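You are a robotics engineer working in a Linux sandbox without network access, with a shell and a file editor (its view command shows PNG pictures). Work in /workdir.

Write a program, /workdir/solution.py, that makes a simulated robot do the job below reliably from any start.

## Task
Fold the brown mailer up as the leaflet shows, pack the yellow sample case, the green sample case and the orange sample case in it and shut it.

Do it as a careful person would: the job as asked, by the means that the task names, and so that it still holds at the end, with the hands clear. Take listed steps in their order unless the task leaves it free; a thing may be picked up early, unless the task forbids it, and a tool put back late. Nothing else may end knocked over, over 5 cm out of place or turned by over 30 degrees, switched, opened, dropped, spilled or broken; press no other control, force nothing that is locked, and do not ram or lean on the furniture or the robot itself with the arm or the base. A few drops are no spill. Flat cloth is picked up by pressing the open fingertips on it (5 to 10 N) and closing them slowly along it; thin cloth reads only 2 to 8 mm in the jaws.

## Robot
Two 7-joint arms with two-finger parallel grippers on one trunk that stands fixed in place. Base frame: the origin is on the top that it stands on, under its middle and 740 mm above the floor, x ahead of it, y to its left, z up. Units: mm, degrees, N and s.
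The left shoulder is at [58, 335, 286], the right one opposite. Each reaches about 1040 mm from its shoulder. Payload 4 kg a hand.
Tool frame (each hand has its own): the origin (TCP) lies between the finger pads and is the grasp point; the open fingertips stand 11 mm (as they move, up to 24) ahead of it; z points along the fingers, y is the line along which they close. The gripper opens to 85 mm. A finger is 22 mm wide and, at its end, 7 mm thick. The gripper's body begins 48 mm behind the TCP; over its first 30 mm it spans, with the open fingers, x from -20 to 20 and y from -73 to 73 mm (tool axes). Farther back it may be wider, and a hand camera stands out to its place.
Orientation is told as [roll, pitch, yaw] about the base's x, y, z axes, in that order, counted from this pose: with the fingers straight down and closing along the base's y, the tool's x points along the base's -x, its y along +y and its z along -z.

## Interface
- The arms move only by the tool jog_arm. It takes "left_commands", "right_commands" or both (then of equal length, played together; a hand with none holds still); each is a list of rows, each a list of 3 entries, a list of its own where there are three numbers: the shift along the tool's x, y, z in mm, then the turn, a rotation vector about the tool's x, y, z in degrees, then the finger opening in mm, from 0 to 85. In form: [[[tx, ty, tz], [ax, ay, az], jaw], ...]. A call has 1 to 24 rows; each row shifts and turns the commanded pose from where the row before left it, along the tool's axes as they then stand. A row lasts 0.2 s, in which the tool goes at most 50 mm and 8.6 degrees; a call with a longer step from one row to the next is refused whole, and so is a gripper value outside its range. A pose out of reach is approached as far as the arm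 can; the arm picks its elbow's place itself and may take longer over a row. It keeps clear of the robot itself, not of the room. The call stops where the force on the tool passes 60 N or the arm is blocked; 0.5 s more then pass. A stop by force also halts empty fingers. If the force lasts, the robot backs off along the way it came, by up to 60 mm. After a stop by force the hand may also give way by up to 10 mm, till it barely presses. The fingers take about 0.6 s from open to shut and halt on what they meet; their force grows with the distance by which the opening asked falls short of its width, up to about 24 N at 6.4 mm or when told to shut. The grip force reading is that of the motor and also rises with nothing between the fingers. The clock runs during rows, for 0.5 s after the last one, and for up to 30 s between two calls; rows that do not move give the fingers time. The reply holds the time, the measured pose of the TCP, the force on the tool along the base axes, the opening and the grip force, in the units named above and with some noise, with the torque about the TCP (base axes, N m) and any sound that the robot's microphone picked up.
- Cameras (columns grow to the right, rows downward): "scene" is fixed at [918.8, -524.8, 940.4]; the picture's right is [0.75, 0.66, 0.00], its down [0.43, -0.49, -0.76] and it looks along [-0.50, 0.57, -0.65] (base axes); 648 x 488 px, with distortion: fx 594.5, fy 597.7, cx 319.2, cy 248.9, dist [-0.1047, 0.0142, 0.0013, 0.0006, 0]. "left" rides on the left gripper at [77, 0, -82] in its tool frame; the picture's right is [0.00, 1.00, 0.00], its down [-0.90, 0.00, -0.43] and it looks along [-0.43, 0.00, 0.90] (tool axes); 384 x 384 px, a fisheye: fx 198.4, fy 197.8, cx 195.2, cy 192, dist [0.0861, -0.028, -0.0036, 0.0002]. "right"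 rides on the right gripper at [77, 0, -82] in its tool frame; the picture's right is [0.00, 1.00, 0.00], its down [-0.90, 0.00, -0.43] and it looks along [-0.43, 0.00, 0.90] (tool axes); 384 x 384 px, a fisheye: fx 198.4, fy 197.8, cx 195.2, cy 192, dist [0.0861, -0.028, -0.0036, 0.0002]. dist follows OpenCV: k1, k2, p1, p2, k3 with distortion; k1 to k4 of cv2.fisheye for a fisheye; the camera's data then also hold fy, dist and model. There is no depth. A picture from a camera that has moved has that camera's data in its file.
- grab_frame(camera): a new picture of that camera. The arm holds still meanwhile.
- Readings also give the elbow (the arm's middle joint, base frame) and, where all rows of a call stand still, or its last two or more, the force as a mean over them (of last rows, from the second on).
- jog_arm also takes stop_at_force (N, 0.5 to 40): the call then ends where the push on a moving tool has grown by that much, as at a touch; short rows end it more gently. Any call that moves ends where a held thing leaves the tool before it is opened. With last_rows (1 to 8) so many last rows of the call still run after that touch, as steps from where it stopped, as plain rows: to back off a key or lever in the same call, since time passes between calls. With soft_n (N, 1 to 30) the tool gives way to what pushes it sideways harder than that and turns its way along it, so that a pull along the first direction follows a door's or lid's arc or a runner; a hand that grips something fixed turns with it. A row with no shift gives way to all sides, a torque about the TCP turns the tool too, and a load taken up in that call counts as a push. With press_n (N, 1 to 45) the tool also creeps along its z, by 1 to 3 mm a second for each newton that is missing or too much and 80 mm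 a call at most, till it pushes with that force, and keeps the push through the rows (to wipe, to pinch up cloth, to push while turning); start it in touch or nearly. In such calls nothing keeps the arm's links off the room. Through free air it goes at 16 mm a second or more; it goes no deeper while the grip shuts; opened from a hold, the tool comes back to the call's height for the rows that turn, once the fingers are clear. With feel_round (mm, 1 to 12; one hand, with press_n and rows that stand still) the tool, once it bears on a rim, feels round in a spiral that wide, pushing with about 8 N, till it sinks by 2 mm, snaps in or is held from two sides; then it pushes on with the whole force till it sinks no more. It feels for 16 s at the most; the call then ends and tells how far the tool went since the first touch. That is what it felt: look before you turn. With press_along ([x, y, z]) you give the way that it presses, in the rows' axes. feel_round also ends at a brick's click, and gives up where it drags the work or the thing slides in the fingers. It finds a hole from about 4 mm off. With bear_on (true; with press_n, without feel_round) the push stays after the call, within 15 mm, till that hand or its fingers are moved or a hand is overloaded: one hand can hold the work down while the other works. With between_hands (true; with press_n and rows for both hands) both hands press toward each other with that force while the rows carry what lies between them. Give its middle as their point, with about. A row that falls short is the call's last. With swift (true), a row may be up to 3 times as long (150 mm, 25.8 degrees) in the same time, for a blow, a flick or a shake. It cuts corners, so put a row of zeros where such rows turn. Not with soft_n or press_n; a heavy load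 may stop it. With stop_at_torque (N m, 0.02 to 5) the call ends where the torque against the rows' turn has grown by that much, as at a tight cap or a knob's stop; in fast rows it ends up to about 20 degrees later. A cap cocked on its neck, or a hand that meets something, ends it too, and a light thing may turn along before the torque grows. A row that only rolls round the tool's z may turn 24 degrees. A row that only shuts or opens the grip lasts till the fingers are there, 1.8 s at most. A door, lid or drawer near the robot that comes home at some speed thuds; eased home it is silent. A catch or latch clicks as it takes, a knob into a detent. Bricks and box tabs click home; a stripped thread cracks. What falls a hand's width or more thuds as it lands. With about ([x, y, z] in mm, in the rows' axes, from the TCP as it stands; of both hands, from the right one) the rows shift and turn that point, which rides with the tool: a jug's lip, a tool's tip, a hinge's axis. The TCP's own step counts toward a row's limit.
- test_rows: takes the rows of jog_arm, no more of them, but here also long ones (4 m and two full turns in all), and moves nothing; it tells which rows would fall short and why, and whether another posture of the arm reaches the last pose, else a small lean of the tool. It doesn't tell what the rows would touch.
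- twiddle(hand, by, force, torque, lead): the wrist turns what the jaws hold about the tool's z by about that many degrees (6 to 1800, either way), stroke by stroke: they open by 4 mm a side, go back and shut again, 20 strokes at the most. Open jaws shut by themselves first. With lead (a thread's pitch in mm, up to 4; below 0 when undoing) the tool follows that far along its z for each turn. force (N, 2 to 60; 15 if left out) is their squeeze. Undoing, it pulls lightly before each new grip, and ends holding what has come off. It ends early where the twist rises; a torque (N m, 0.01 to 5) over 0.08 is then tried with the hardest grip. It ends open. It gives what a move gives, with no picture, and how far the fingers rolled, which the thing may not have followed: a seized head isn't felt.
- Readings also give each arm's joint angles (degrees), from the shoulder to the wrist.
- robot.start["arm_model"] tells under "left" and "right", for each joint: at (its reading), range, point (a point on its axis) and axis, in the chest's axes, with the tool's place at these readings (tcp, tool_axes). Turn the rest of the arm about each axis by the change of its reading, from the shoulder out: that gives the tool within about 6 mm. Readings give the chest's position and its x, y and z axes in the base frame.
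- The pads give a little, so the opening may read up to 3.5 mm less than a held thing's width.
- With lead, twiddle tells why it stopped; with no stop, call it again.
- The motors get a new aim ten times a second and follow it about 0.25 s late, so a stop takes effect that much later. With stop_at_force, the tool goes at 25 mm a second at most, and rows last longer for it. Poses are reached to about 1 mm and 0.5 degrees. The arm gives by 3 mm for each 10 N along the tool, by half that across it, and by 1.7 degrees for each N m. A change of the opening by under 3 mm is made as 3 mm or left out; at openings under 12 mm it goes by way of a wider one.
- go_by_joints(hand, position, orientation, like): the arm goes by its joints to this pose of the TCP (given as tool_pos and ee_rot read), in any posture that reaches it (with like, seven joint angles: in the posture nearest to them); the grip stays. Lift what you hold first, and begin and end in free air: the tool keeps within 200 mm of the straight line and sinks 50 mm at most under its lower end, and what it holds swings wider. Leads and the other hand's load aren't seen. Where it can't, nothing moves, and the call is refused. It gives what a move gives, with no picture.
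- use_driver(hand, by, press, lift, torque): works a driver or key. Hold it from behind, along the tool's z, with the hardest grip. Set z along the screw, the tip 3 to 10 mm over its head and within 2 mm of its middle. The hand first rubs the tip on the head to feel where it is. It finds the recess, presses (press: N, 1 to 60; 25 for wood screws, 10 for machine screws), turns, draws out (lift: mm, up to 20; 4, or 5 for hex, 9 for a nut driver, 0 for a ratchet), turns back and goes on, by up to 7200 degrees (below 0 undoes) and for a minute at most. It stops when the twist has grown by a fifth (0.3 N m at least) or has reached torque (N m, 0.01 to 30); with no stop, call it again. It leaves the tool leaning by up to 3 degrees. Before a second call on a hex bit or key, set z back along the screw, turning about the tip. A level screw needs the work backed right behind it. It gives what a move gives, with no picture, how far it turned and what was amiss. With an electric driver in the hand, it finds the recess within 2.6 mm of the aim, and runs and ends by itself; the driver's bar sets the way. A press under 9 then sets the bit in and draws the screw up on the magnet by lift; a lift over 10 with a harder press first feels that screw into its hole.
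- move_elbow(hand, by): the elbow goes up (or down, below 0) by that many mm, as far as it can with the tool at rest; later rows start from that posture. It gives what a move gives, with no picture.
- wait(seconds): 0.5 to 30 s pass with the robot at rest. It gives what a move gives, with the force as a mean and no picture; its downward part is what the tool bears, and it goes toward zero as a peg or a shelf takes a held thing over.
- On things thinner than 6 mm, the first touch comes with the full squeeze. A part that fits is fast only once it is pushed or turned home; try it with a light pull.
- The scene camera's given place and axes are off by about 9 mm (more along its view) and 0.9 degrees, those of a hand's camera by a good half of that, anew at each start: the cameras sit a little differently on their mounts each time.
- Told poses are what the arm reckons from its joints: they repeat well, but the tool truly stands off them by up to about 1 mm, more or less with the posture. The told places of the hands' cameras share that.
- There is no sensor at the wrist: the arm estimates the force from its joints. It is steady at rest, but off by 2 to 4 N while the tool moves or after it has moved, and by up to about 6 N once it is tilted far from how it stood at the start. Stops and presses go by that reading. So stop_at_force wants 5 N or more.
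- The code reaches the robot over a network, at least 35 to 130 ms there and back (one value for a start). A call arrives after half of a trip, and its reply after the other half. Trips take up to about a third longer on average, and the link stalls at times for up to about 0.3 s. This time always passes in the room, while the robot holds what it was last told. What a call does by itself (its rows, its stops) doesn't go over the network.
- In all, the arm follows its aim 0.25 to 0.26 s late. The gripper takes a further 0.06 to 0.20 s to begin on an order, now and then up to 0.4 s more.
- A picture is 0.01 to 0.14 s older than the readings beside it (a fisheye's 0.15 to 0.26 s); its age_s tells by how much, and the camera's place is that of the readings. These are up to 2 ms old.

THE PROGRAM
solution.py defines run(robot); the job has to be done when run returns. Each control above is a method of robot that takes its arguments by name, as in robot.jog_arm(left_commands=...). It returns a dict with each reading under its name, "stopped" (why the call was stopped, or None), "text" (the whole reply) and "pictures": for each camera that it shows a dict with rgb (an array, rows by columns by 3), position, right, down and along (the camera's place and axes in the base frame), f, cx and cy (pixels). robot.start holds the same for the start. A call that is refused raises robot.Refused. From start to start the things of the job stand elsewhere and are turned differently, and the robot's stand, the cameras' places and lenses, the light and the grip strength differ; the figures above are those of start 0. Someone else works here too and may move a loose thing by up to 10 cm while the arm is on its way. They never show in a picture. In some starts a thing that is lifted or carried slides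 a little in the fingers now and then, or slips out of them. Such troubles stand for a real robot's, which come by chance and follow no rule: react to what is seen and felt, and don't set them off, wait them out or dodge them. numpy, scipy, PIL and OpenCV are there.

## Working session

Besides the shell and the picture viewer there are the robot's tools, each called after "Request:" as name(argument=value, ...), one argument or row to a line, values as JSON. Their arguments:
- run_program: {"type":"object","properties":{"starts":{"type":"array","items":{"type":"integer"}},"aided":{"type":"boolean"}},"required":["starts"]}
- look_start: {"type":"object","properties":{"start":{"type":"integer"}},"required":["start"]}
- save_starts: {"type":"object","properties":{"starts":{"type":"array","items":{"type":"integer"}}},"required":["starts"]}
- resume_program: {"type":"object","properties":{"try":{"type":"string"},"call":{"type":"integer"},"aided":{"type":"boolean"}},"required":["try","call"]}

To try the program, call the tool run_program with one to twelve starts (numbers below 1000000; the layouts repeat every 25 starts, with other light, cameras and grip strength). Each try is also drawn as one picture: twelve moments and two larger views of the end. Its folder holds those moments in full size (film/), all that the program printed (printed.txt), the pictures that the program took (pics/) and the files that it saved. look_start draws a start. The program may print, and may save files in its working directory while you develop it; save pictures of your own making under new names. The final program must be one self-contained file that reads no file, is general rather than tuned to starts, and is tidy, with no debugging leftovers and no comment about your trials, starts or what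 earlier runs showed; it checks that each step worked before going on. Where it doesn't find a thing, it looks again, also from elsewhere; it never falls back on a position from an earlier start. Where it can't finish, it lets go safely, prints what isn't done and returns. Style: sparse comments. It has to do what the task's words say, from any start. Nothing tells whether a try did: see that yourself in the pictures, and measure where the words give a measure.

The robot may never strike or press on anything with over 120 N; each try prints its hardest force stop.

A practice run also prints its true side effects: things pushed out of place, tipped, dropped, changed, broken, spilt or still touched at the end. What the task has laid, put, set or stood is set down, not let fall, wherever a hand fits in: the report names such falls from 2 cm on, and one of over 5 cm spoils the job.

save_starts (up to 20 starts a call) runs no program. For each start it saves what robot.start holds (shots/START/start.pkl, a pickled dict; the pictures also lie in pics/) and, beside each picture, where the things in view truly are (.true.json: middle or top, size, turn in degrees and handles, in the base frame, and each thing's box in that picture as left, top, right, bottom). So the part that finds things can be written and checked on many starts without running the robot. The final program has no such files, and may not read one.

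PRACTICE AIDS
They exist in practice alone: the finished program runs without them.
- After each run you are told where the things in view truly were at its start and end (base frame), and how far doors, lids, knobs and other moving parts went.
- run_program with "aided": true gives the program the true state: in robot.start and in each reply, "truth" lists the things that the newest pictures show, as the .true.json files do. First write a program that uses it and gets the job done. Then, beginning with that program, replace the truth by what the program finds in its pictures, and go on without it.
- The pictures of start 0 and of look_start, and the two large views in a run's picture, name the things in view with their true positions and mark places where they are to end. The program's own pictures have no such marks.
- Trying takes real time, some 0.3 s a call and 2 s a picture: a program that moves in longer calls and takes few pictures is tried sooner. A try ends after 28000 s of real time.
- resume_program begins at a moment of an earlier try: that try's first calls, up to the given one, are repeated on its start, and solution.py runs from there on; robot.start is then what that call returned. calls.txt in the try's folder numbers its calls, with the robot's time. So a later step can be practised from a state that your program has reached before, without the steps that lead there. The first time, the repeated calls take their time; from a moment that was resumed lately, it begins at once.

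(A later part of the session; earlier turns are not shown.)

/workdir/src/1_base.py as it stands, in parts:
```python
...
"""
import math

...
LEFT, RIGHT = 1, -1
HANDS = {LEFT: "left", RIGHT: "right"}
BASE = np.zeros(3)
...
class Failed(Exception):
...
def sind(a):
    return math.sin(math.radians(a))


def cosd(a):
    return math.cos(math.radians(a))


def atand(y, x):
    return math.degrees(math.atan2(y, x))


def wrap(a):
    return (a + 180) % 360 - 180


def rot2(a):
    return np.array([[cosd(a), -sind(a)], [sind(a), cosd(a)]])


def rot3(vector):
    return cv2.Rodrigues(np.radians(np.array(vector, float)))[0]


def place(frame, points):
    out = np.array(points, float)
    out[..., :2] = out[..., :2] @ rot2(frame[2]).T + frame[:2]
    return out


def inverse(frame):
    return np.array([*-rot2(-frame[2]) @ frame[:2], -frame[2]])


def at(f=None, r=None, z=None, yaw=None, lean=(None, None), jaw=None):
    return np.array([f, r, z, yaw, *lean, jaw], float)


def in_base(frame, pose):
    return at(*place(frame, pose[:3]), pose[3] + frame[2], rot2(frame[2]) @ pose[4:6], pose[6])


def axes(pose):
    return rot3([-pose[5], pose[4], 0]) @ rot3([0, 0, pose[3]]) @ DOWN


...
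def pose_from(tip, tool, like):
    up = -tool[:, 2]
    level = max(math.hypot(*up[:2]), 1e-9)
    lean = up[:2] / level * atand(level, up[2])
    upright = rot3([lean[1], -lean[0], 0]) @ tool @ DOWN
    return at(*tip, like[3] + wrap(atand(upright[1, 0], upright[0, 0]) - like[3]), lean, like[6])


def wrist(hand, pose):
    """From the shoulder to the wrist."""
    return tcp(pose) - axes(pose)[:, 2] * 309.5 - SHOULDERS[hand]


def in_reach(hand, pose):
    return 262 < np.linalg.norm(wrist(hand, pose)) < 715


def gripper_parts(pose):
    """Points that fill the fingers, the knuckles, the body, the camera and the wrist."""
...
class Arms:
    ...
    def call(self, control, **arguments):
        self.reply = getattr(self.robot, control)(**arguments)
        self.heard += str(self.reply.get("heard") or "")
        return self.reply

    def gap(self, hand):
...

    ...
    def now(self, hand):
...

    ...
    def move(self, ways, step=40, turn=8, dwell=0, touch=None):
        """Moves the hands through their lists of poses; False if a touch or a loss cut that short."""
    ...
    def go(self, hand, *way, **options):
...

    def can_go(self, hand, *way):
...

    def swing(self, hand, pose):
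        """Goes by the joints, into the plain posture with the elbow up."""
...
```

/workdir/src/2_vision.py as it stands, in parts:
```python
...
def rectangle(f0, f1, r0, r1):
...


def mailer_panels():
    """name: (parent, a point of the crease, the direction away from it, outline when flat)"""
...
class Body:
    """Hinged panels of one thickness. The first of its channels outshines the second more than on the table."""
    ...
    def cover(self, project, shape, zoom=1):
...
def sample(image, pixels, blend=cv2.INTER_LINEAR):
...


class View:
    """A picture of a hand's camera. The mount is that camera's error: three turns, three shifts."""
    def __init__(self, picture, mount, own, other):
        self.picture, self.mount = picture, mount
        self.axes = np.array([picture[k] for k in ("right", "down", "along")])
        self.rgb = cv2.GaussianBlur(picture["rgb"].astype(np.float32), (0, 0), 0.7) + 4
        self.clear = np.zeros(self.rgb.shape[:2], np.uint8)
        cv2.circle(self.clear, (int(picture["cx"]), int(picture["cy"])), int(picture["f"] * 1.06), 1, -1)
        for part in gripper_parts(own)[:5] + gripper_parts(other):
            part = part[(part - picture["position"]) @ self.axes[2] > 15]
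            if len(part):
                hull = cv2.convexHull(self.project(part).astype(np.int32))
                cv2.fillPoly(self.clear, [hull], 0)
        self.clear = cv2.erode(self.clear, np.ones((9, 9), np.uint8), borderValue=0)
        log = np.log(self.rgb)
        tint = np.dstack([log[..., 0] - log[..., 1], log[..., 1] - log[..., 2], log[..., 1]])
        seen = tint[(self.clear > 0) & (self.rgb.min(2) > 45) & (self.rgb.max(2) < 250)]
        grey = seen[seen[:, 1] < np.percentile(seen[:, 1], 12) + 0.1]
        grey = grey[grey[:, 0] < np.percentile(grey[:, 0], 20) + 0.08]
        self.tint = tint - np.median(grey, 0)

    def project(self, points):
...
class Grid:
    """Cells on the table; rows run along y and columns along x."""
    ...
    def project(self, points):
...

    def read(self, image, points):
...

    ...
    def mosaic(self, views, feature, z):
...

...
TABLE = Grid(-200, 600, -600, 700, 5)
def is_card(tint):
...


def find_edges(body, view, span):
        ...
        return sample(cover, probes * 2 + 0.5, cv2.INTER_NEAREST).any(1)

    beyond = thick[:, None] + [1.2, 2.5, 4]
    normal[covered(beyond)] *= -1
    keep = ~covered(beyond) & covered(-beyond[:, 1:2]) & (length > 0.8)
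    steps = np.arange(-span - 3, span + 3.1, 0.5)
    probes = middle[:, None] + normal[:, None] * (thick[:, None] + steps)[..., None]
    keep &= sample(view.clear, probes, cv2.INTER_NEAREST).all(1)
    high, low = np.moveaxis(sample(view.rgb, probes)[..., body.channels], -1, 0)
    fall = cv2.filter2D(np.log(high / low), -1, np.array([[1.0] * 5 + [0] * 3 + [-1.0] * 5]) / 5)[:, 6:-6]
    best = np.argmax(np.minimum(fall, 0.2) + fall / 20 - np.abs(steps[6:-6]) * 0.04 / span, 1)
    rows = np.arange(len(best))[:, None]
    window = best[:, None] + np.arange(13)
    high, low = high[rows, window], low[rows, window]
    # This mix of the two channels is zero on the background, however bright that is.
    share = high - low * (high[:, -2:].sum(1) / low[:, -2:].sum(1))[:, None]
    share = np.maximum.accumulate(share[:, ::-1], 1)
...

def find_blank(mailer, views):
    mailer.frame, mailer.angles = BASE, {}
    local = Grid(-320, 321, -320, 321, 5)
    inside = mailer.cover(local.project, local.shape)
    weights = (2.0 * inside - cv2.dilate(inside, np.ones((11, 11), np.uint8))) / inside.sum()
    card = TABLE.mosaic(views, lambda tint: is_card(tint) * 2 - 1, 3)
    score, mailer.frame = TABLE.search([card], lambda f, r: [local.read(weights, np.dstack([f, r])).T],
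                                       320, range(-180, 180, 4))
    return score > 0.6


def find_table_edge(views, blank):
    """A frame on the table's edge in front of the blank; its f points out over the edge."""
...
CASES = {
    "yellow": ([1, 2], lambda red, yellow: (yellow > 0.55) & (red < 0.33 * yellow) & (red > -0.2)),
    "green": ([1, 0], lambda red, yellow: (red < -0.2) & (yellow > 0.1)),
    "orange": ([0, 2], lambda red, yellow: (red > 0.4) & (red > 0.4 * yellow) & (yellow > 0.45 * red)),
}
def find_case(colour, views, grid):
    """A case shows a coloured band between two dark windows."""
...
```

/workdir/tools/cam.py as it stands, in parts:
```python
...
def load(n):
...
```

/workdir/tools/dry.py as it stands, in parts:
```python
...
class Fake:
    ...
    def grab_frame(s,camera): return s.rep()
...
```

View /workdir/view/a.png

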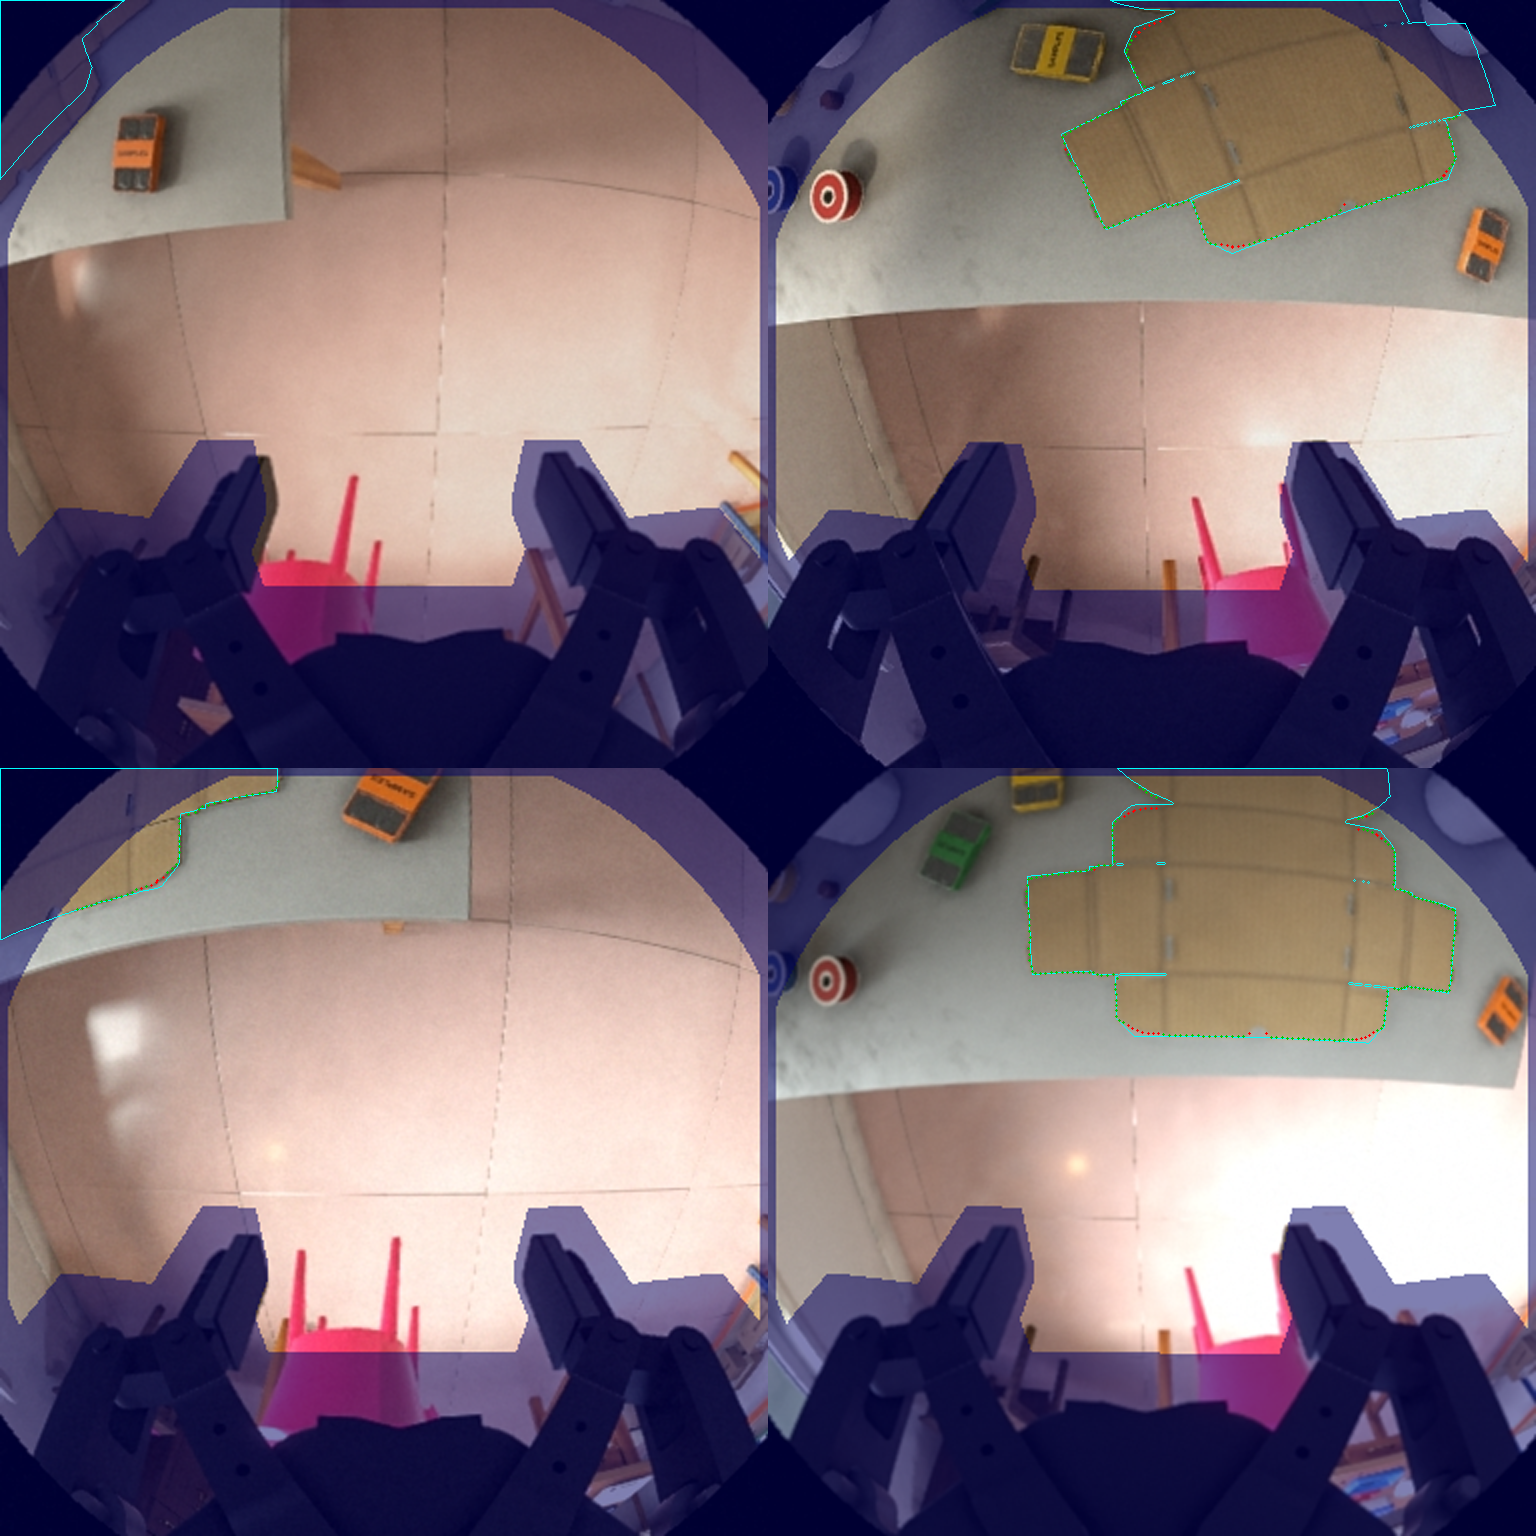

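```bash
cd /workdir/src && python3 - <<'E'
s=open('2_vision.py').read()
s=s.replace("""    high, low = np.moveaxis(sample(view.rgb, probes)[..., body.channels], -1, 0)""","""    high, low = np.moveaxis(sample(view.rgb, probes)[..., body.channels] + 4, -1, 0)""")
s=s.replace("(0, 0), 0.7) + 4","(0, 0), 0.7)").replace("log = np.log(self.rgb)","log = np.log(self.rgb + 4)")
s=s.replace('''def find_blank(''','''def overlay(mailer, views, hinges):
    """Shifts the mailer and swings these hinges till it covers the most card and the least else."""
    cards = [(is_card(view.tint) * 2 - 1) * view.clear for view in views]

    def score(x):
        mailer.frame = x[:3]
        mailer.angles.update(zip(hinges, x[3:]))
        gain = sum(card[mailer.cover(view.project, card.shape) > 0].sum() for view, card in zip(views, cards))
        return gain - np.abs(x - start).sum() * 4

    x = start = np.r_[mailer.frame, [mailer.angles.get(name, 0) for name in hinges]]
    best = score(x)
    for size in (24, 12, 6):
        steps = np.diag(np.r_[size, size, size / 3, [size] * len(hinges)])
        for _ in range(8):
            gain, better = max(((score(y), y) for y in np.vstack([x + steps, x - steps])), key=lambda p: p[0])
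            if gain <= best:
                break
            best, x = gain, better
    score(x)


def find_blank(''')
open('2_vision.py','w').write(s)
E
cat > 3_folds.py <<'E'

# ---------------------------------------------------------------- finger paths, by a crease's angle

def arc(pose, start, end, every=8):
    return [pose(a) for a in np.linspace(start, end, max(2, int(abs(end - start) / every) + 1))]


def against(point, normal, yaw, lean):
    """The shut fingers against the face of a panel that passes through the point."""
    normal = np.array(normal, float)
    x, y, z = normal @ axes(at(0, 0, 0, yaw, lean, 0))
    depth = max(11 * abs(x) + thick * abs(y) + up * z for thick, up in ((6.5, 0), (10, 14), (13, 26)))
    return at(*(point + normal * (depth + 1.5)), yaw, lean, 0)


def under(crease, length, angle, lean, overlap, half):
    """Distance and height of a leaning fingertip that carries the free edge of a panel."""
    slope = max(angle, 90 - lean)
    return (crease + length * cosd(angle) + 1.5 * sind(angle) - overlap * cosd(slope) + half * cosd(lean),
            1.5 + length * sind(angle) - 1.5 * cosd(angle) - overlap * sind(slope) - half * sind(lean))


def pressing(f, r, yaw, lean, jaw, depth):
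    x, y, _ = np.abs(axes(at(0, 0, 0, yaw, lean, jaw))[2])
    return at(f, r, 3 + 11 * x + (jaw / 2 + 5) * y - depth, yaw, lean, jaw)


def raised(pose, by):
    return pose + [0, 0, by, 0, 0, 0, 0]


def under_floor(a):
    f, z = under(-54, 171.8, a, 45, 15, 11)
    return at(f, 35, z)


def under_front(a):
    lean = np.interp(a, [45, 100], [45, 28])
    f, z = under(54, 63.8, a, lean, 14, 11)
    return at(f, 35, z, lean=(lean, 0))


def behind_wing(a):
    lean = np.interp(a, [100, 120], [10, 0])
    f, z = under(54, 159, a, lean, 28, 7)
    return at(-f, np.interp(a, [122, 140], [-110, -75]), z, lean=(-lean, 0))


def behind_back(a, up=48):
    return against((-54 - up * cosd(a), -72, 1.5 + up * sind(a)), (-sind(a), 0, -cosd(a)), 90, (0, 0))


def on_front(hand, a, jaw):
    return at(54 + 40 * cosd(a), hand * 35, 1.5 + 38.5 * sind(a), hand * 270, (90 - a, hand * 30), jaw)


def on_back_ear(s, a):
    lean = np.interp(a, [0, 60, 120], [21, 22, 18]), s * np.interp(a, [20, 60, 140], [46, 42, 5])
    z, back = np.interp(a, [60, 150], [32, 38]), np.interp(a, [0, 160], [84, 72])
    return against((-54 - z * cosd(back) + 31 * sind(a), s * (95 + 31 * cosd(a)), z), (-cosd(a), s * sind(a), 0),
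                   s * np.interp(a, [50, 120], [270, 180]), lean)


def on_front_ear(s, a):
    return against((54 - 30 * sind(a), s * (95 + 30 * cosd(a)), 40), (cosd(a), s * sind(a), 0), s * 180, (5, s * 10))


def tilting(s, a):
    """The hold on the front wall that tips the mailer so that side s comes off the table."""
    r, z = rot2(a) @ [63, 40]
    return at(54, s * (r - 98), z, lean=(0, -s * (30 + a)))


def under_side(s, a):
    r, z = under(98, 131, a, 45, 14, 6.5)
    return at(0, s * r, z, s * 180, (10, s * 45), 0)


def over_side(s, a):
    """One finger rolls the inner wall in while the other keeps the outer wall up."""
    top = min(a * 0.8, 97)
    lean = np.interp(a, [0, 45, 90, 140], [45, 18, 12, 0])
    normal, across = np.array([cosd(a), sind(a)]), np.array([cosd(lean), -sind(lean)])
    pad = np.array([98 - 6.5 * sind(top), 65 + 6.5 * cosd(top)]) + 1.5 * normal
    pad += np.interp(a, [20, 70, 115, 160], [48, 34, 34, 58]) * np.array([-normal[1], normal[0]])
    pad += across * 6.5 * np.clip(0.5 + 2 * normal @ across, 0, 1)
    jaw = min(np.interp(a, [15, 50], [0, 60]), (np.interp(a, [90, 130], [109, 100]) - pad[0]) / across[0])
    r, z = pad + across * jaw / 2
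    return at(0, s * r, z, s * 180, (10, s * lean), jaw)


def on_wing(s, a):
    lean = np.interp(a, [0, 60, 150], [16, 22, 26]), s * np.interp(a, [20, 70, 120, 160], [54, 44, 30, 10])
    point = -54 + 38 * sind(a) + np.interp(a, [0, 90, 170], [4, 0, -4]), s * (87 + 38 * cosd(a)), 106
    return against(point, (-cosd(a), s * sind(a), 0), s * np.interp(a, [60, 140], [270, 180]), lean)


def on_flap(a, jaw=0):
    upright, crease, turn = at(-54, 61, 211, 90, (0, 75), jaw), np.array([-54, 0, 169.5]), rot3([0, a, 0])
    return pose_from(turn @ (upright[:3] - crease) + crease, turn @ axes(upright), upright)


def on_lid(a):
    """The rear finger leads the lid down; the front one bends the flap in behind the front wall."""
    crease = np.array([-54 + np.interp(a, [25, 50, 64, 80], [0, -5, -5, 0]), 64.5])
    lid = np.array([sind(a), cosd(a)])
    lean = np.interp(a, [15, 50, 64, 84], [0, 22, 32, 0])
    across = np.array([cosd(lean), -sind(lean)])
    jaw = np.interp(a, [64, 70], [39, 60])
    if a <= 64:
        slope = np.interp(a, [-2, 5, 25, 40, 50, 58, 64], [46, 73, 107, 145, 169, 175, 177])
        flap = np.array([sind(slope), cosd(slope)])
        pad = crease + 105 * lid + np.interp(a, [0, 40], [32, 35]) * flap + 1.5 * np.array([-flap[1], flap[0]])
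        f, z = pad - across * jaw / 2
    else:
        f, z = crease + np.interp(a, [64, 90], [75, 80]) * lid + 1.5 * np.array([-lid[1], lid[0]]) + across * jaw / 2
    return at(f, 0, z, 270, (lean, 0), jaw)

E
cat > 4_job.py <<'E'

# ---------------------------------------------------------------- the job

def pair(name, angle):
    return {(name, s): angle for s in HANDS}


def side_angles(s):
    return {("outer", s): 90, ("top", s): 82, ("inner", s): 97}


def case_pose(hand, frame, grasp, z=0, slack=16):
    """The hand over a case that lies in this frame; it leans toward a quarter of the case."""
    quarter, lean, yaw = grasp
    jaw = min(85, (76 if quarter % 180 else 46) + slack)
    pose = in_base(frame + [0, 0, quarter], at(3 - 0.3 * lean, 0, z + 4 + 11 * sind(lean), yaw, (lean, 0), jaw))
    outward = atand(*wrist(hand, pose)[1::-1])
    pose[3] = hand * 180 + outward + wrap(pose[3] - 180 - outward)
    return pose


def fits_mailer(grasp):
    return grasp[0] % 180 == 0 and grasp[1] <= 30 and grasp[2] == 180


GRASPS = sorted(((quarter, lean, yaw) for quarter in (0, 180, 90, 270) for lean in range(10, 46, 5) for yaw in (180, 0)),
                key=lambda g: g[1] + 25 * (not fits_mailer(g)) + 5 * (g[0] % 180 > 0) + 20 * (g[2] == 0))


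class Job:
    def __init__(self, robot):
        self.robot, self.arms = robot, Arms(robot)
        self.mounts = {hand: np.zeros(6) for hand in HANDS}
        self.mailer = Body(mailer_panels(), 3, [1, 2])
        self.cases, self.packed = {}, []
        self.holder = self.work = self.bare = self.clutter = None

    # ------------------------------------------------------------ looking

    def view(self, hand):
        name = HANDS[hand]
        picture = self.arms.call("grab_frame", camera=name)["pictures"][name]
        return View(picture, self.mounts[hand], self.arms.aim[hand], self.arms.aim[-hand])

    def views_from(self, ways):
        self.arms.move(ways, dwell=2)
        return [self.view(hand) for hand in ways]

    def look_round(self, attempt=0):
        self.arms.frame = BASE
        views = []
        for x, y, yaw in ((320, 170, 180), (190, 200, 270)):
            views += self.views_from({hand: [at(x, 85 + hand * (y + 60 * attempt), 260, hand * yaw, (0, 0), 0)]
                                      for hand in HANDS})
        return views

    def inspect(self, expected=None, limits=None):
        """Finds the mailer and its loose panels again; tells whether the named creases are within limits."""
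        arms, mailer = self.arms, self.mailer
        hands = [hand for hand in HANDS if hand != self.holder]
        angles = {**mailer.angles, **(expected or {})}
        locked = angles.get(("outer", RIGHT), 0) > 45
        hinges = [] if locked else ["front", "back"]
        hinges += [name for name in ("lid", "flap") if angles.get("back", 0) > 45]
        hinges += [name for name in limits or {} if name not in hinges]
        start = mailer.frame
        for attempt in range(3):
            arms.frame = start
            views = self.views_from({hand: [at(40, hand * 200, 200, lean=(5, hand * 20)),
                                            at(-50 + 30 * attempt, hand * 200, 230 + 20 * attempt,
                                               hand * 180, (0, hand * 20), 0)] for hand in hands})
            mailer.frame, mailer.angles = start, dict(angles)
            overlay(mailer, views, hinges)
            if fit(mailer, views, hinges) > 0.6:
                arms.frame = mailer.frame
                return all(low <= mailer.angles[name] <= high for name, (low, high) in (limits or {}).items())
        raise Failed("the mailer does not look as it should")

    def locate_case(self, colour, views, grid):
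        frame, score = find_case(colour, views, grid)
        if score < 0.8:
            return None
        case = Body({"case": (None, None, None, rectangle(-38, 38, -23, 23))}, 17, CASES[colour][0])
        case.frame = frame
        return case.frame if fit(case, views, spans=(5, 3)) > 0.5 else frame

    def search_case(self, colour, views=None):
        for attempt in range(3):
            views = views or self.look_round(attempt)
            frame = self.locate_case(colour, views, Grid(-100, 480, -460, 600, 4))
            if frame is not None:
                self.cases[colour] = frame
                return
            views = None
        raise Failed(f"the {colour} case is not to be seen")

    def survey(self):
        arms, mailer = self.arms, self.mailer
        arms.move({hand: [at(430, 90 + hand * 240, 300, jaw=0)] for hand in HANDS})
        for hand in HANDS:
            arms.swing(hand, at(400, 90 + hand * 220, 280, hand * 180, (0, 0), 0))
        for attempt in range(3):
            views = self.look_round(attempt)
            if not find_blank(mailer, views):
                continue
            arms.frame = mailer.frame
            if abs(mailer.frame[2]) > 60:
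                raise Failed("the blank's front does not face a table edge that the arms can work at")
            close = self.views_from({hand: [at(40, hand * 120, 150, hand * 180, (10, 0), 0)] for hand in HANDS})
            if fit(mailer, views + close, mounts=list(self.mounts.values())) < 0.8:
                continue
            edge = find_table_edge(views, mailer.frame)
            if edge is not None:
                break
        else:
            raise Failed("the blank or the table's edge is not to be seen")
        self.work = np.array([*place(edge, [-72, place(inverse(edge), [330, 90])[1]]), edge[2]])
        for colour in CASES:
            self.search_case(colour, views)
        odd = TABLE.mosaic(views, lambda tint: np.hypot(tint[..., 0], tint[..., 1]) > 0.16, 0) > 0.3
        known = mailer.cover(TABLE.project, TABLE.shape)
        for frame in self.cases.values():
            known |= self.footprint(frame)
        inland = -place(inverse(edge), TABLE.xy)[..., 0]
        odd &= (inland > 0) & ~(cv2.dilate(known, np.ones((9, 9), np.uint8)) > 0)
        self.clutter = cv2.morphologyEx(odd.astype(np.uint8), cv2.MORPH_OPEN, np.ones((2, 2), np.uint8)) > 0
        seen = TABLE.mosaic(views, lambda tint: np.ones(tint.shape[:2]), 0) > 0.5
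        self.bare = seen & (inland > 0) & ~self.clutter

    # ------------------------------------------------------------ cases

    @staticmethod
    def footprint(frame):
        return (np.abs(place(inverse(frame), TABLE.xy)) < [40, 25]).all(-1).astype(np.uint8)

    def heights(self, colour):
        """How high all but this case stands on each cell, with some room around it."""
        heights = self.clutter * 65.0
        for other, frame in self.cases.items():
            if other != colour:
                heights[self.footprint(frame) > 0] = 22
        for x, y, radius, top in ((58, 335, 46, 400), (58, -335, 46, 400), (0, 0, 25, 900), (0, 0, 58, 110)):
            heights = np.maximum(heights, top * (np.linalg.norm(TABLE.xy - [x, y], axis=-1) < radius))
        points = self.mailer.points()
        points = points[points[:, 2] > 12]
        col, row = np.round(TABLE.project(points)).astype(int).T
        np.maximum.at(heights, (row.clip(0, TABLE.shape[0] - 1), col.clip(0, TABLE.shape[1] - 1)), points[:, 2] + 8)
        return cv2.dilate(heights, cv2.getStructuringElement(cv2.MORPH_ELLIPSE, (5, 5)))

    @staticmethod
    def has_room(heights, pose):
        points = np.vstack(gripper_parts(pose))
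        return (points[:, 2] > TABLE.read(heights, points)).all()

    def can_grasp(self, heights, hand, frame, grasp):
        pose = case_pose(hand, frame, grasp)
        twist = pose[3] - hand * 180 - atand(*wrist(hand, pose)[1::-1])
        return abs(twist) < 150 and in_reach(hand, pose) and self.has_room(heights, pose)

    def pick(self, colour):
        """Lifts the case a little; gives the hand and the grasp, or None if the case lies in the mailer."""
        arms, barred = self.arms, []
        for _ in range(8):
            frame, heights = self.cases[colour], self.heights(colour)
            if self.in_mailer(frame):
                return None
            hand = LEFT if frame[1] > self.work[1] - 20 else RIGHT
            grasp = next((g for g in GRASPS if g not in barred and self.can_grasp(heights, hand, frame, g)), None)
            if grasp is None:
                raise Failed(f"there is no room to grasp the {colour} case")
            arms.frame = BASE
            arms.move({h: [at(z=280), at(380, 90 + h * 240, 280)] for h in HANDS if h != hand})
            arms.go(hand, at(z=max(280, arms.now(hand)[2])))
            try:
                arms.swing(hand, case_pose(hand, frame, grasp, 270))
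            except self.robot.Refused:
                barred.append(grasp)
                continue
            if not arms.can_go(hand, case_pose(hand, frame, grasp, 100), case_pose(hand, frame, grasp)):
                barred.append(grasp)
                continue
            views = self.views_from({hand: [case_pose(hand, frame, grasp, 100)]})
            x, y, _ = frame
            seen = self.locate_case(colour, views, Grid(x - 170, x + 170, y - 170, y + 170, 2))
            if seen is not None:
                seen[2] = frame[2] + wrap(2 * (seen[2] - frame[2])) / 2
                self.cases[colour] = seen
                if np.abs(seen - frame).max() > 12:
                    barred = []
                    continue
                if self.close_on(hand, seen, grasp):
                    return hand, grasp
            self.lose(hand, colour)
        raise Failed(f"the {colour} case could not be picked up")

    def close_on(self, hand, frame, grasp):
        arms = self.arms
        arms.go(hand, case_pose(hand, frame, grasp, 24))
        if not arms.go(hand, case_pose(hand, frame, grasp), step=5, touch=12):
            return False
        arms.go(hand, case_pose(hand, frame, grasp, 0, -10), dwell=3)
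        return self.holds(hand, grasp) and arms.go(hand, case_pose(hand, frame, grasp, 40, -10), step=15)

    def holds(self, hand, grasp):
        return abs(self.arms.gap(hand) - (76 if grasp[0] % 180 else 46)) < 5

    def lose(self, hand, colour):
        self.arms.go(hand, at(jaw=max(self.arms.now(hand)[6], 58)), dwell=2)
        self.arms.go(hand, at(z=280))
        self.straighten(hand)
        self.search_case(colour)

    def straighten(self, hand):
        self.arms.frame = self.work
        self.arms.go(hand, at(z=280, jaw=0))
        self.arms.swing(hand, at(20, hand * 220, 280, hand * 180, (0, 0), 0))

    def in_mailer(self, frame):
        return self.mailer.angles.get("front", 0) > 45 and (np.abs(place(inverse(self.mailer.frame), frame[:2])) < [54, 92]).all()

    def carry(self, hand, grasp, *way):
        return self.arms.go(hand, *way, step=25, turn=6) and self.holds(hand, grasp)

    def set_down(self, hand, frame, grasp):
        arms = self.arms
        arms.go(hand, case_pose(hand, frame, grasp, 0.5, -10), step=5, touch=12)
        if not self.holds(hand, grasp):
            return False
        arms.go(hand, at(jaw=case_pose(hand, frame, grasp, 0, 6)[6]), dwell=2)
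        arms.go(hand, raised(arms.now(hand), 30), step=10)
        return True

    def set_aside(self, colour, hand, grasp, zone):
        """Puts the held case on the nearest free spot outside the zone from which it can be packed."""
        arms, start, heights = self.arms, self.cases[colour], self.heights(colour)
        room = cv2.distanceTransform((self.bare & (heights == 0) & (zone == 0)).astype(np.uint8), cv2.DIST_L2, 5)
        spots = TABLE.xy[::4, ::4][(room[::4, ::4] * TABLE.cell > 52) & (np.abs(TABLE.xy[::4, ::4, 1]) < 460)]
        here = arms.aim[hand]
        for spot in sorted(spots, key=lambda p: np.linalg.norm(p - start[:2]) - 0.5 * p[0]):
            for turn in (0, 30, -30, 60, -60, 90, -90):
                frame = np.array([*spot, start[2] + turn])
                over = case_pose(hand, frame, grasp, 40, -10)
                if (self.can_grasp(heights, hand, frame, grasp)
                        and any(self.can_grasp(heights, hand, frame, (q, lean, 180)) for q in (0, 180) for lean in (10, 15))
                        and all(self.has_room(heights, here + (over - here) * t) for t in np.linspace(0, 1, 8))
                        and arms.can_go(hand, over, raised(over, -40))):
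                    if self.carry(hand, grasp, over) and self.set_down(hand, frame, grasp):
                        self.cases[colour] = frame
                        arms.go(hand, at(z=280))
                    else:
                        self.lose(hand, colour)
                    return
        self.set_down(hand, start, grasp)
        raise Failed(f"there is no free spot for the {colour} case")

    def work_zone(self):
        """Where the blank passes on its way to the table's edge, and where the hands will work."""
        start = self.mailer.frame
        f, r = np.moveaxis(place(inverse(self.work), TABLE.xy), -1, 0)
        zone = (np.hypot(f + 54, np.maximum(np.abs(r) - 142, 0)) < 70).astype(np.uint8)
        for t in np.linspace(0, 1, 12):
            self.mailer.frame = start + (self.work - start) * t
            zone |= self.mailer.cover(TABLE.project, TABLE.shape)
        self.mailer.frame = start
        return cv2.dilate(zone, np.ones((5, 5), np.uint8))

    def clear_table(self):
        zone = self.work_zone()
        for _ in range(7):
            colour = next((c for c, frame in self.cases.items() if (self.footprint(frame) & zone).any()), None)
            if colour is None:
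                return
            hand, grasp = self.pick(colour)
            self.set_aside(colour, hand, grasp, zone)
            self.straighten(hand)
        raise Failed("a case stays in the way")

    def pack(self, colour):
        """Lays the case in the middle; the first two are then pushed to the sides."""
        arms, slot = self.arms, (LEFT, RIGHT, 0)[len(self.packed)]
        for _ in range(6):
            held = self.pick(colour)
            if held is None:
                break
            hand, grasp = held
            if not fits_mailer(grasp):
                zone = cv2.dilate(self.mailer.cover(TABLE.project, TABLE.shape), np.ones((21, 21), np.uint8))
                self.set_aside(colour, hand, grasp, zone)
            elif self.lay_in(colour, hand, grasp, slot):
                break
        else:
            raise Failed(f"the {colour} case could not be packed")
        self.packed.append(colour)

    def lay_in(self, colour, hand, grasp, slot):
        arms, box, heights = self.arms, self.mailer.frame, self.heights(colour)
        goal = np.array([*place(box, [-4, 16 * slot]), box[2] - grasp[0]])
        here, over = arms.aim[hand], case_pose(hand, goal, grasp, 80, -10)
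        beside = in_base(box, in_base(inverse(box), over) + [10, hand * 210, 0, 0, 0, 0, 0])
        rise = next((z for z in (0, 40, 80, 120) if all(
            self.has_room(heights, raised(here + (beside - here) * t, z)) for t in np.linspace(0, 1, 10))), 160)
        way = raised(here, rise), raised(beside, rise), beside, over
        if not (self.carry(hand, grasp, *way) and self.set_down(hand, goal, grasp)):
            self.lose(hand, colour)
            return False
        arms.frame = box
        views = self.views_from({hand: [at(z=100), at(-10, 0, 130, lean=(10, 0), jaw=0)]})
        x, y, _ = box
        seen = self.locate_case(colour, views, Grid(x - 130, x + 130, y - 130, y + 130, 2))
        if seen is None or not self.in_mailer(seen):
            self.lose(hand, colour)
            return False
        self.cases[colour] = seen
        if slot:
            f, r = place(inverse(box), seen[:2])
            arms.go(hand, at(f, np.clip(r - slot * 38, -35, 35), 90), at(z=35))
            arms.go(hand, at(z=10), step=5, touch=10)
            arms.go(hand, at(r=slot * 27), step=5, dwell=1)
            arms.go(hand, at(r=slot * 22))
            self.cases[colour] = np.array([*place(box, [f, slot * 56.5]), box[2]])
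        arms.go(hand, at(z=110), at(30, hand * 200, 180))
        self.straighten(hand)
        return True

    # ------------------------------------------------------------ folding

    def press(self, hand, *pose):
        pose = pressing(*pose)
        self.arms.go(hand, at(pose[0], pose[1], 50, pose[3], pose[4:6], pose[6]), raised(pose, 12))
        self.arms.go(hand, pose, step=4, dwell=2)

    def find_flat(self):
        for attempt in range(3):
            self.arms.frame = self.mailer.frame
            views = self.views_from({hand: [at(z=150), at(-30, hand * 120, 150 + 50 * attempt, hand * 180, (10, 0), 0)]
                                     for hand in HANDS})
            overlay(self.mailer, views, [])
            if fit(self.mailer, views) > 0.7:
                self.arms.frame = self.mailer.frame
                return
        raise Failed("the blank is not to be seen")

    def drag_to_edge(self):
        arms = self.arms
        for _ in range(8):
            self.find_flat()
            start = self.mailer.frame
            error = self.work - start
            way = np.linalg.norm(error[:2])
            if way < 4 and abs(error[2]) < 1.5:
                return
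            end = start + error * min(1.12 + 4 / (way + 1.7 * abs(error[2])), 130 / (way + 1.7 * abs(error[2])))
            for f, lean in ((0, 10), (30, 10), (30, 20), (50, 25), (70, 25), (80, 35)):
                poses = {hand: pressing(f, hand * 100, hand * 180, (lean, 0), 50, 9) for hand in HANDS}
                if all(in_reach(hand, in_base(start, pose)) for hand, pose in poses.items()):
                    break
            arms.move({hand: [raised(pose, 60), raised(pose, 14)] for hand, pose in poses.items()})
            arms.move({hand: [pose] for hand, pose in poses.items()}, step=5, dwell=2)
            arms.frame = end
            arms.move({hand: [pose] for hand, pose in poses.items()}, step=10, dwell=1)
            arms.move({hand: [raised(pose, 25)] for hand, pose in poses.items()})
            self.mailer.frame = start + (end - start) / 1.12
        raise Failed("the blank does not slide to the table's edge")

    def loosen_back(self):
        """Swings the floor up about the back crease, which then keeps the lid off the table."""
        arms = self.arms
        arms.go(LEFT, at(160, 130, 80))
        self.press(RIGHT, -88, 0, -90, (-15, 0), 0, 8)
        arms.go(LEFT, at(165, 35, 30, 180, (45, 0), 0), at(150, 35, -28), under_floor(-3))
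        arms.go(LEFT, *arc(under_floor, -3, 30), *arc(under_floor, 30, 82), step=15, dwell=20)
        arms.go(LEFT, *arc(under_floor, 82, 30), step=15)
        arms.go(LEFT, at(135), at(z=180), at(20, 35, 180, lean=(15, 0)))
        arms.go(RIGHT, at(z=30), at(-90, -150, 200, lean=(0, 0)))
        arms.go(LEFT, *arc(lambda a: at(-54 + 150 * cosd(a), 35, 8 + 150 * sind(a)), 62, 0), step=10)
        arms.go(LEFT, at(z=60))
        return self.inspect({"back": 38}, {"back": (22, 55)})

    def fold_front(self):
        arms = self.arms
        arms.move({LEFT: [at(160, 130, 60)], RIGHT: [at(-20, -30, 160, -90, (0, 0))]})
        self.press(RIGHT, -12, 0, -90, (-20, 0), 0, 8)
        arms.go(LEFT, at(165, 35, 30, 180, (45, 0), 0), at(150, 35, -28), under_front(-6))
        arms.go(LEFT, *arc(under_front, -6, 60), *arc(under_front, 60, 148), step=10, dwell=22)
        arms.go(LEFT, *arc(under_front, 148, 70), at(130, 35, 70), step=10)
        arms.move({LEFT: [at(z=120)], RIGHT: [at(z=160)]})
        return self.inspect({"front": 85}, {"front": (65, 110)})

    def fold_back(self):
        arms, start = self.arms, self.mailer.angles["back"] - 5
        arms.go(RIGHT, at(80, -180, 120, -270, (0, -28), 70))
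        self.press(RIGHT, 0, -180, -270, (0, -28), 70, 5)
        first = behind_wing(start)
        arms.go(LEFT, at(60, 0, 200, 90, (0, 0)), at(-150, -112, 200), at(first[0] - 8, -112, 170, lean=(-10, 0)),
                at(z=first[2]))
        arms.go(LEFT, *arc(behind_wing, start, 110, 5), *arc(behind_wing, 110, 140, 5), step=15)
        arms.go(LEFT, behind_back(138, 110), behind_back(138, 75), behind_back(140, 50), step=10)
        arms.go(LEFT, *arc(behind_back, 140, 167, 4), dwell=22)
        arms.go(LEFT, *arc(behind_back, 167, 135, 5), behind_back(130, 120), step=10)
        arms.go(LEFT, *arc(behind_wing, 125, 75, 5), step=15)
        arms.go(LEFT, at(z=270), at(20, 150, 270, 180, (0, 0)))
        arms.go(RIGHT, at(z=100))
        return self.inspect({"back": 92, "front": 66, **pair("back ear", -33)}, {"back": (72, 110), "front": (50, 110)})

    def hold(self, hand):
        """Pinches the front wall, which squares the mailer to the hand, and slides it back to its place."""
        arms = self.arms
        if self.holder == hand:
            return
        if self.holder:
            self.let_go()
            self.inspect()
        for _ in range(3):
            pose = on_front(hand, 76, 44)
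            arms.go(hand, at(60, hand * 150, 170), pose + [17, 0, 70, 0, 0, 0, 0], pose)
            arms.go(hand, at(jaw=0), dwell=3)
            arms.go(hand, on_front(hand, 90, 0), turn=4, dwell=1)
            self.holder = hand
            if 1.5 < arms.gap(hand) < 7:
                break
            self.let_go()
            self.inspect()
        else:
            raise Failed("the front wall could not be held")
        self.mailer.angles["front"] = 90
        if (np.abs(self.work - arms.frame) > [15, 20, 5]).any():
            arms.frame = self.mailer.frame = self.work
            arms.go(hand, on_front(hand, 90, 0), step=10, turn=2, dwell=1)
            self.inspect()

    def let_go(self):
        hand, self.holder = self.holder, None
        self.arms.go(hand, on_front(hand, 84, 0), at(jaw=36), dwell=2)
        self.arms.go(hand, at(75, z=130))

    def fold_ears(self, s):
        arms = self.arms
        self.hold(-s)
        pose = on_back_ear(s, 0) - [32, 0, 0, 0, 0, 0, 0]
        arms.go(s, at(-20, s * 190, 130, pose[3], (20, s * 30), 0), at(pose[0], s * 190, 110),
                at(r=s * 140, z=70, lean=pose[4:6]), pose)
        for ear, start in ((on_back_ear, 0), (on_front_ear, -20)):
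            path = partial(ear, s)
            if start:
                arms.go(s, raised(path(start), 50), path(start))
            arms.go(s, *arc(path, start, 60), *arc(path, 60, 165), step=10, dwell=22)
            arms.go(s, *arc(path, 165, 70), at(25 if start else -25, s * 135, 45), at(z=90), step=15)
        return self.inspect({("back ear", s): 92, ("front ear", s): 92, "back": 78},
                            {("back ear", s): (50, 140), ("front ear", s): (50, 140)})

    def square_back(self, s):
        """The inner wall only passes the back wall while that stands upright."""
        def push(a):
            f, z = under(54, 159, a, 10, 28, 7)
            return at(-f, s * 110, z, s * 270, (-10, 0), 0)

        arms, pose = self.arms, push(55)
        arms.go(s, at(-20, s * 220, 170, s * 270, (0, 0), 0), at(pose[0], s * 200, 170, lean=(-10, 0)), at(z=pose[2]), pose)
        arms.go(s, *arc(push, 55, 92, 5), step=15, dwell=10)
        arms.go(s, *arc(push, 92, 65, 5), at(r=s * 220), step=15)
        return self.inspect({"back": 88}, {"back": (80, 98)})

    def fold_side(self, s):
        arms = self.arms
        self.hold(-s)
        pose = under_side(s, 25)
        arms.move({s: [at(0, s * 265, 110, s * 180, (10, s * 45), 0)], -s: [tilting(s, 12)]}, turn=4)
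        arms.go(s, pose + [0, s * 35, -4, 0, 0, 0, 0], pose, step=20)
        arms.go(-s, tilting(s, 0), turn=3)
        arms.go(s, *arc(partial(under_side, s), 25, 85), step=15)
        arms.heard = ""
        arms.go(s, *arc(partial(over_side, s), 5, 90), *arc(partial(over_side, s), 90, 160), step=10)
        for _ in range(3):
            arms.go(s, at(0, s * 89, 9, jaw=20), at(0, s * 94.5, 9, jaw=0), step=3, dwell=5)
            arms.go(s, at(jaw=26), at(z=85))
            arms.go(s, at(0, s * 94, 76, lean=(10, 0), jaw=0), dwell=2)
            arms.go(s, at(z=61), step=3, dwell=2)
            arms.go(s, at(z=110))
            if "click" in arms.heard:
                return self.inspect({**side_angles(s), "back": 89}, {("outer", s): (75, 105)})
            break
        return False

    def fold_wing(self, s):
        arms, path = self.arms, partial(on_wing, s)
        self.hold(-s)
        pose = path(0) - [16, 0, 0, 0, 0, 0, 0]
        arms.go(s, at(0, s * 190, 150, s * 270, (16, s * 35), 0), at(pose[0], s * 175, 120, lean=pose[4:6]), pose)
        arms.go(s, *arc(path, 0, 60), *arc(path, 60, 165), step=10, dwell=22)
        arms.go(s, *arc(path, 165, 75), at(0, s * 150, 115), step=15)
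        return self.inspect({("wing", s): 91}, {("wing", s): (75, 115)})

    def fold_flap(self):
        arms, pose = self.arms, on_flap(0, 44)
        self.hold(RIGHT)
        arms.go(LEFT, at(-10, 190, 200, 180, (0, 30)), pose + [0, 70, 19, 0, 0, 0, 0], pose)
        arms.go(LEFT, at(jaw=0), dwell=3)
        arms.go(LEFT, *arc(on_flap, 0, 50), *arc(on_flap, 50, 96), dwell=3)
        arms.go(LEFT, *arc(on_flap, 96, 58), at(jaw=26), dwell=2)
        pose = on_flap(58, 26)
        arms.go(LEFT, at(*(pose[:3] - 70 * axes(pose)[:, 2])), at(0, 200, 220, 180, (0, 30)))
        self.let_go()
        return self.inspect({"flap": 50}, {"flap": (35, 75)})

    def shut(self):
        arms, pose = self.arms, on_lid(-2)
        arms.go(RIGHT, at(20, -200, 240, lean=(0, 0), jaw=0))
        arms.swing(RIGHT, at(-110, -130, 200, 0, (-10, 0), 0))
        arms.go(RIGHT, at(-100, 0, 130, 0, (-30, 0), 60), at(-90, z=52))
        arms.go(RIGHT, at(-65), step=5)
        arms.go(LEFT, at(20, 150, 250, 270, (0, 10), pose[6]), raised(pose, 40))
        arms.go(LEFT, *arc(on_lid, -2, 64, 3), *arc(on_lid, 64, 90, 3), step=8, turn=4)
        arms.go(LEFT, at(z=61), step=4, dwell=15)
        arms.go(LEFT, at(z=130), at(30, 150, 170))
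        arms.go(RIGHT, at(-100), at(z=130), at(-110, -130, 200, lean=(-10, 0)))
        self.straighten(RIGHT)
        return self.inspect({"lid": 90, "flap": 90}, {"lid": (84, 96)})

    # ------------------------------------------------------------ all of it

    def steps(self):
        yield "look the table over", self.survey
        yield "move cases out of the way", self.clear_table
        yield "slide the blank to the table's edge", self.drag_to_edge
        yield "loosen the back crease", self.loosen_back
        yield "fold the front wall", self.fold_front
        yield "fold the back wall", self.fold_back
        for s in (LEFT, RIGHT):
            yield f"fold the {HANDS[s]} ears", partial(self.fold_ears, s)
        yield "square the back wall", partial(self.square_back, RIGHT)
        for s in (RIGHT, LEFT):
            yield f"lock the {HANDS[s]} side wall", partial(self.fold_side, s)
        yield "let go", lambda: (self.let_go(), self.inspect())
        for colour in CASES:
            yield f"pack the {colour} case", partial(self.pack, colour)
        yield "look", self.inspect
        for s in (RIGHT, LEFT):
            yield f"fold the {HANDS[s]} wing", partial(self.fold_wing, s)
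        yield "fold the tuck flap", self.fold_flap
        yield "shut the lid", self.shut


def run(robot):
    job = Job(robot)
    for name, step in job.steps():
        step()
E
sed -i 's/^import math$/import math\nfrom functools import partial/' 1_base.py
cat > /workdir/tools/devhook.py <<'E'


# ================= development hooks
import pickle, base64, time as _time, traceback
SHORT={'front wall':'front','back wall':'back','lid':'lid','tuck flap':'flap'}
for s_,c_ in ((-1,'left'),(1,'right')):
    for n_,k_ in (('front ear','front ear'),('back ear','back ear'),('outer wall','outer'),('wall top','top'),('inner wall','inner'),('lid wing','wing')): SHORT[c_+' '+n_]=(k_,s_)
def sn(k): return k[0].upper() if k in('front','back','lid') else 'T' if k=='flap' else ''.join(w[0] for w in k[0].split())+'+-'[k[1]<0]
def fm(v,n=1): return ' '.join(f'{x:.{n}f}' for x in v)
class Dev:
    calls=0; box=None; ang={}; fresh={}; cases={}; views=[]; log=[]; t=0; tilt=0
class Spy:
    def __init__(s,r): s.r=r; s.start=r.start; s.Refused=r.Refused; s.note(r.start)
    def note(s,r):
        Dev.t=r.get('time',Dev.t); fresh={}
        for t in r.get('truth',[]):
            if t['name']=='brown mailer': Dev.box=np.array([*t['centre'][:2],wrap(t['yaw']-90)]); Dev.tilt=t['tilt']
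            if t['name'].startswith('brown mailer ') and 'now' in t: fresh[SHORT[t['name'][13:]]]=t['now']
            if t['name'].endswith('sample case') and 'centre' in t and not t['name'].startswith('goal'): Dev.cases[t['name'].split()[0]]=np.array([*t['centre'][:2],t['yaw'],t['centre'][2],t['tilt']])
        Dev.ang.update(fresh); Dev.fresh=fresh or Dev.fresh
    def __getattr__(s,n):
        def f(**k):
            r=getattr(s.r,n)(**k); Dev.calls+=1; s.note(r)
            extra=[l for l in r['text'].split('\n') if l and not l.startswith(('time','left_','right_','chest','left joints','right joints','stopped','heard'))]
            if n=='test_rows': note(f'test {r["text"][:300]!r}')
            elif r.get('stopped') or (extra and n=='jog_arm'): say(f'  call {Dev.calls} {str(r.get("stopped"))[:110]} {" / ".join(extra)[:160]}')
            if n in('jog_arm','go_by_joints'):
                note(f'{Dev.calls} {Dev.t:.0f}s '+' '.join(f"{h[0]}({fm(r[h+'_tool_pos'],0)}) F({fm(r[h+'_contact_force'],0)}) g{r[h+'_finger_gap']:.0f}" for h in HANDS.values() if h+'_commands' in k or k.get('hand')==h)+f" {r.get('heard') or ''} | "+state())
            return r
        return f
def state(): return '' if Dev.box is None else f'{fm(Dev.box,0)} t{Dev.tilt} '+' '.join(f'{sn(k)}={v:.0f}' for k,v in sorted(Dev.fresh.items(),key=lambda p:sn(p[0])) if abs(v)>1.4)
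def note(t): Dev.log.append(t)
def say(t): note(t); (print if LOUD else len)(t)
_view,_fit,_loc,_pick=Job.view,fit,Job.locate_case,Job.pick
def view(s,h):
    v=_view(s,h); v.n=len(Dev.views)
    Dev.views.append(dict(picture=v.picture,hand=h,own=s.arms.aim[h],other=s.arms.aim[-h],box=Dev.box,ang=dict(Dev.ang),cases=dict(Dev.cases),step=Dev.step,call=Dev.calls,guess=(s.mailer.frame.copy(),dict(s.mailer.angles)),mount=s.mounts[h].copy())); return v
Job.view=view
def fit(body,views,hinges=(),mounts=(),**k):
    q=_fit(body,views,hinges,mounts,**k)
    if 'lid' in body.panels:
        e=f'err {fm(wrap(body.frame-Dev.box))} t{Dev.tilt}' if Dev.box is not None else fm(body.frame)
        say(f'  fit v{views[0].n} q={q:.2f} {e} '+' '.join(f'{sn(k)}={body.angles[k]:.0f}/{Dev.ang.get(k,0):.0f}' for k in hinges)+''.join(' m('+fm(m)+')' for m in mounts))
        if TRUE_FRAME and Dev.box is not None and not mounts:
            body.frame=Dev.box.copy(); body.angles.update({k:Dev.ang.get(k,0) for k in hinges}); return 1
    return q
def loc(s,c,views,grid):
    r=_loc(s,c,views,grid); t=Dev.cases.get(c)
    say(f'  {c} v{views[0].n} '+('None' if r is None else fm(r) if t is None else f'err {fm(r[:2]-t[:2])} {wrap(2*(r[2]-t[2]))/2:.1f}')+('' if t is None else f' true {fm(t,0)}'))
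    if TRUE_FRAME and t is not None: return t[:3].copy()
    return r
Job.locate_case=loc
def pick(s,c):
    r=_pick(s,c); say(f'  picked {c} {r} gap {r and s.arms.gap(r[0])}'); return r
Job.pick=pick
KEEP=('mounts','cases','packed','holder','work','bare','clutter')
def run(robot):
    job=Job(Spy(robot)); states={}; on=STATE is None; last=None
    if STATE:
        import zlib; st=pickle.loads(zlib.decompress(base64.b64decode(STATE))); Dev.calls=st['calls']; Dev.ang={**st['ang'],**Dev.ang}
        for k in KEEP: setattr(job,k,st[k])
        job.arms.aim,job.arms.frame,job.mailer.frame,job.mailer.angles=st['rest']
    try:
        for i,(name,step) in enumerate(job.steps()):
            if not on and i<st['index']: continue
            if i>UNTIL: break
            Dev.step=last=name; t0=_time.process_time()
            states[i]=pickle.dumps(dict({k:getattr(job,k) for k in KEEP},index=i,calls=Dev.calls,ang=Dev.ang,rest=(job.arms.aim,job.arms.frame,job.mailer.frame,job.mailer.angles)))
            note(f'== {i} {name} from call {Dev.calls}')
            r=DO(job,name,step); say(f'{i} {name}: {r} {Dev.t:.0f}s cpu {_time.process_time()-t0:.0f} | {state()}')
        else: print('DONE')
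    except Exception as e:
        print('END in',last,repr(e)[:300]); note(traceback.format_exc())
        try: robot.grab_frame(camera='scene')
        except Exception: pass
    open('log.txt','w').write('\n'.join(Dev.log)+'\n'); pickle.dump(dict(states=states,views=Dev.views),open('dev.pkl','wb'))
def DO(job,name,step): return step()
E
cat > /workdir/tools/build.py <<'E'
# build.py final | build.py [truth] [quiet] [until=N] [from=RUN:STEP]
import sys,glob,pickle,base64,zlib
src=''.join(open(f).read() for f in sorted(glob.glob('/workdir/src/[0-9]_*.py')))
A=sys.argv[1:]; o=dict(a.split('=') for a in A if '=' in a)
if 'final' not in A:
    st=None
    if 'from' in o:
        r,i=o['from'].split(':'); d=glob.glob(f'/workdir/runs/{int(r):03d}_*')[0]; b=pickle.load(open(d+'/dev.pkl','rb'))['states'][int(i)]
        st=base64.b64encode(zlib.compress(b)).decode(); print('resume',d.split('/')[-1],'call',pickle.loads(b)['calls'])
    src+=open('/workdir/tools/devhook.py').read()+f"TRUE_FRAME={'truth' in A}; LOUD={'quiet' not in A}; UNTIL={o.get('until',99)}; STATE={st!r}\n"
    if 'extra' in o: src+=open(o['extra']).read()
compile(src,'solution.py','exec'); open('/workdir/solution.py','w').write(src)
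E
cd /workdir; cp solution.py tools/old_solution.py; python3 tools/build.py truth quiet
```

```text
(no output)
```

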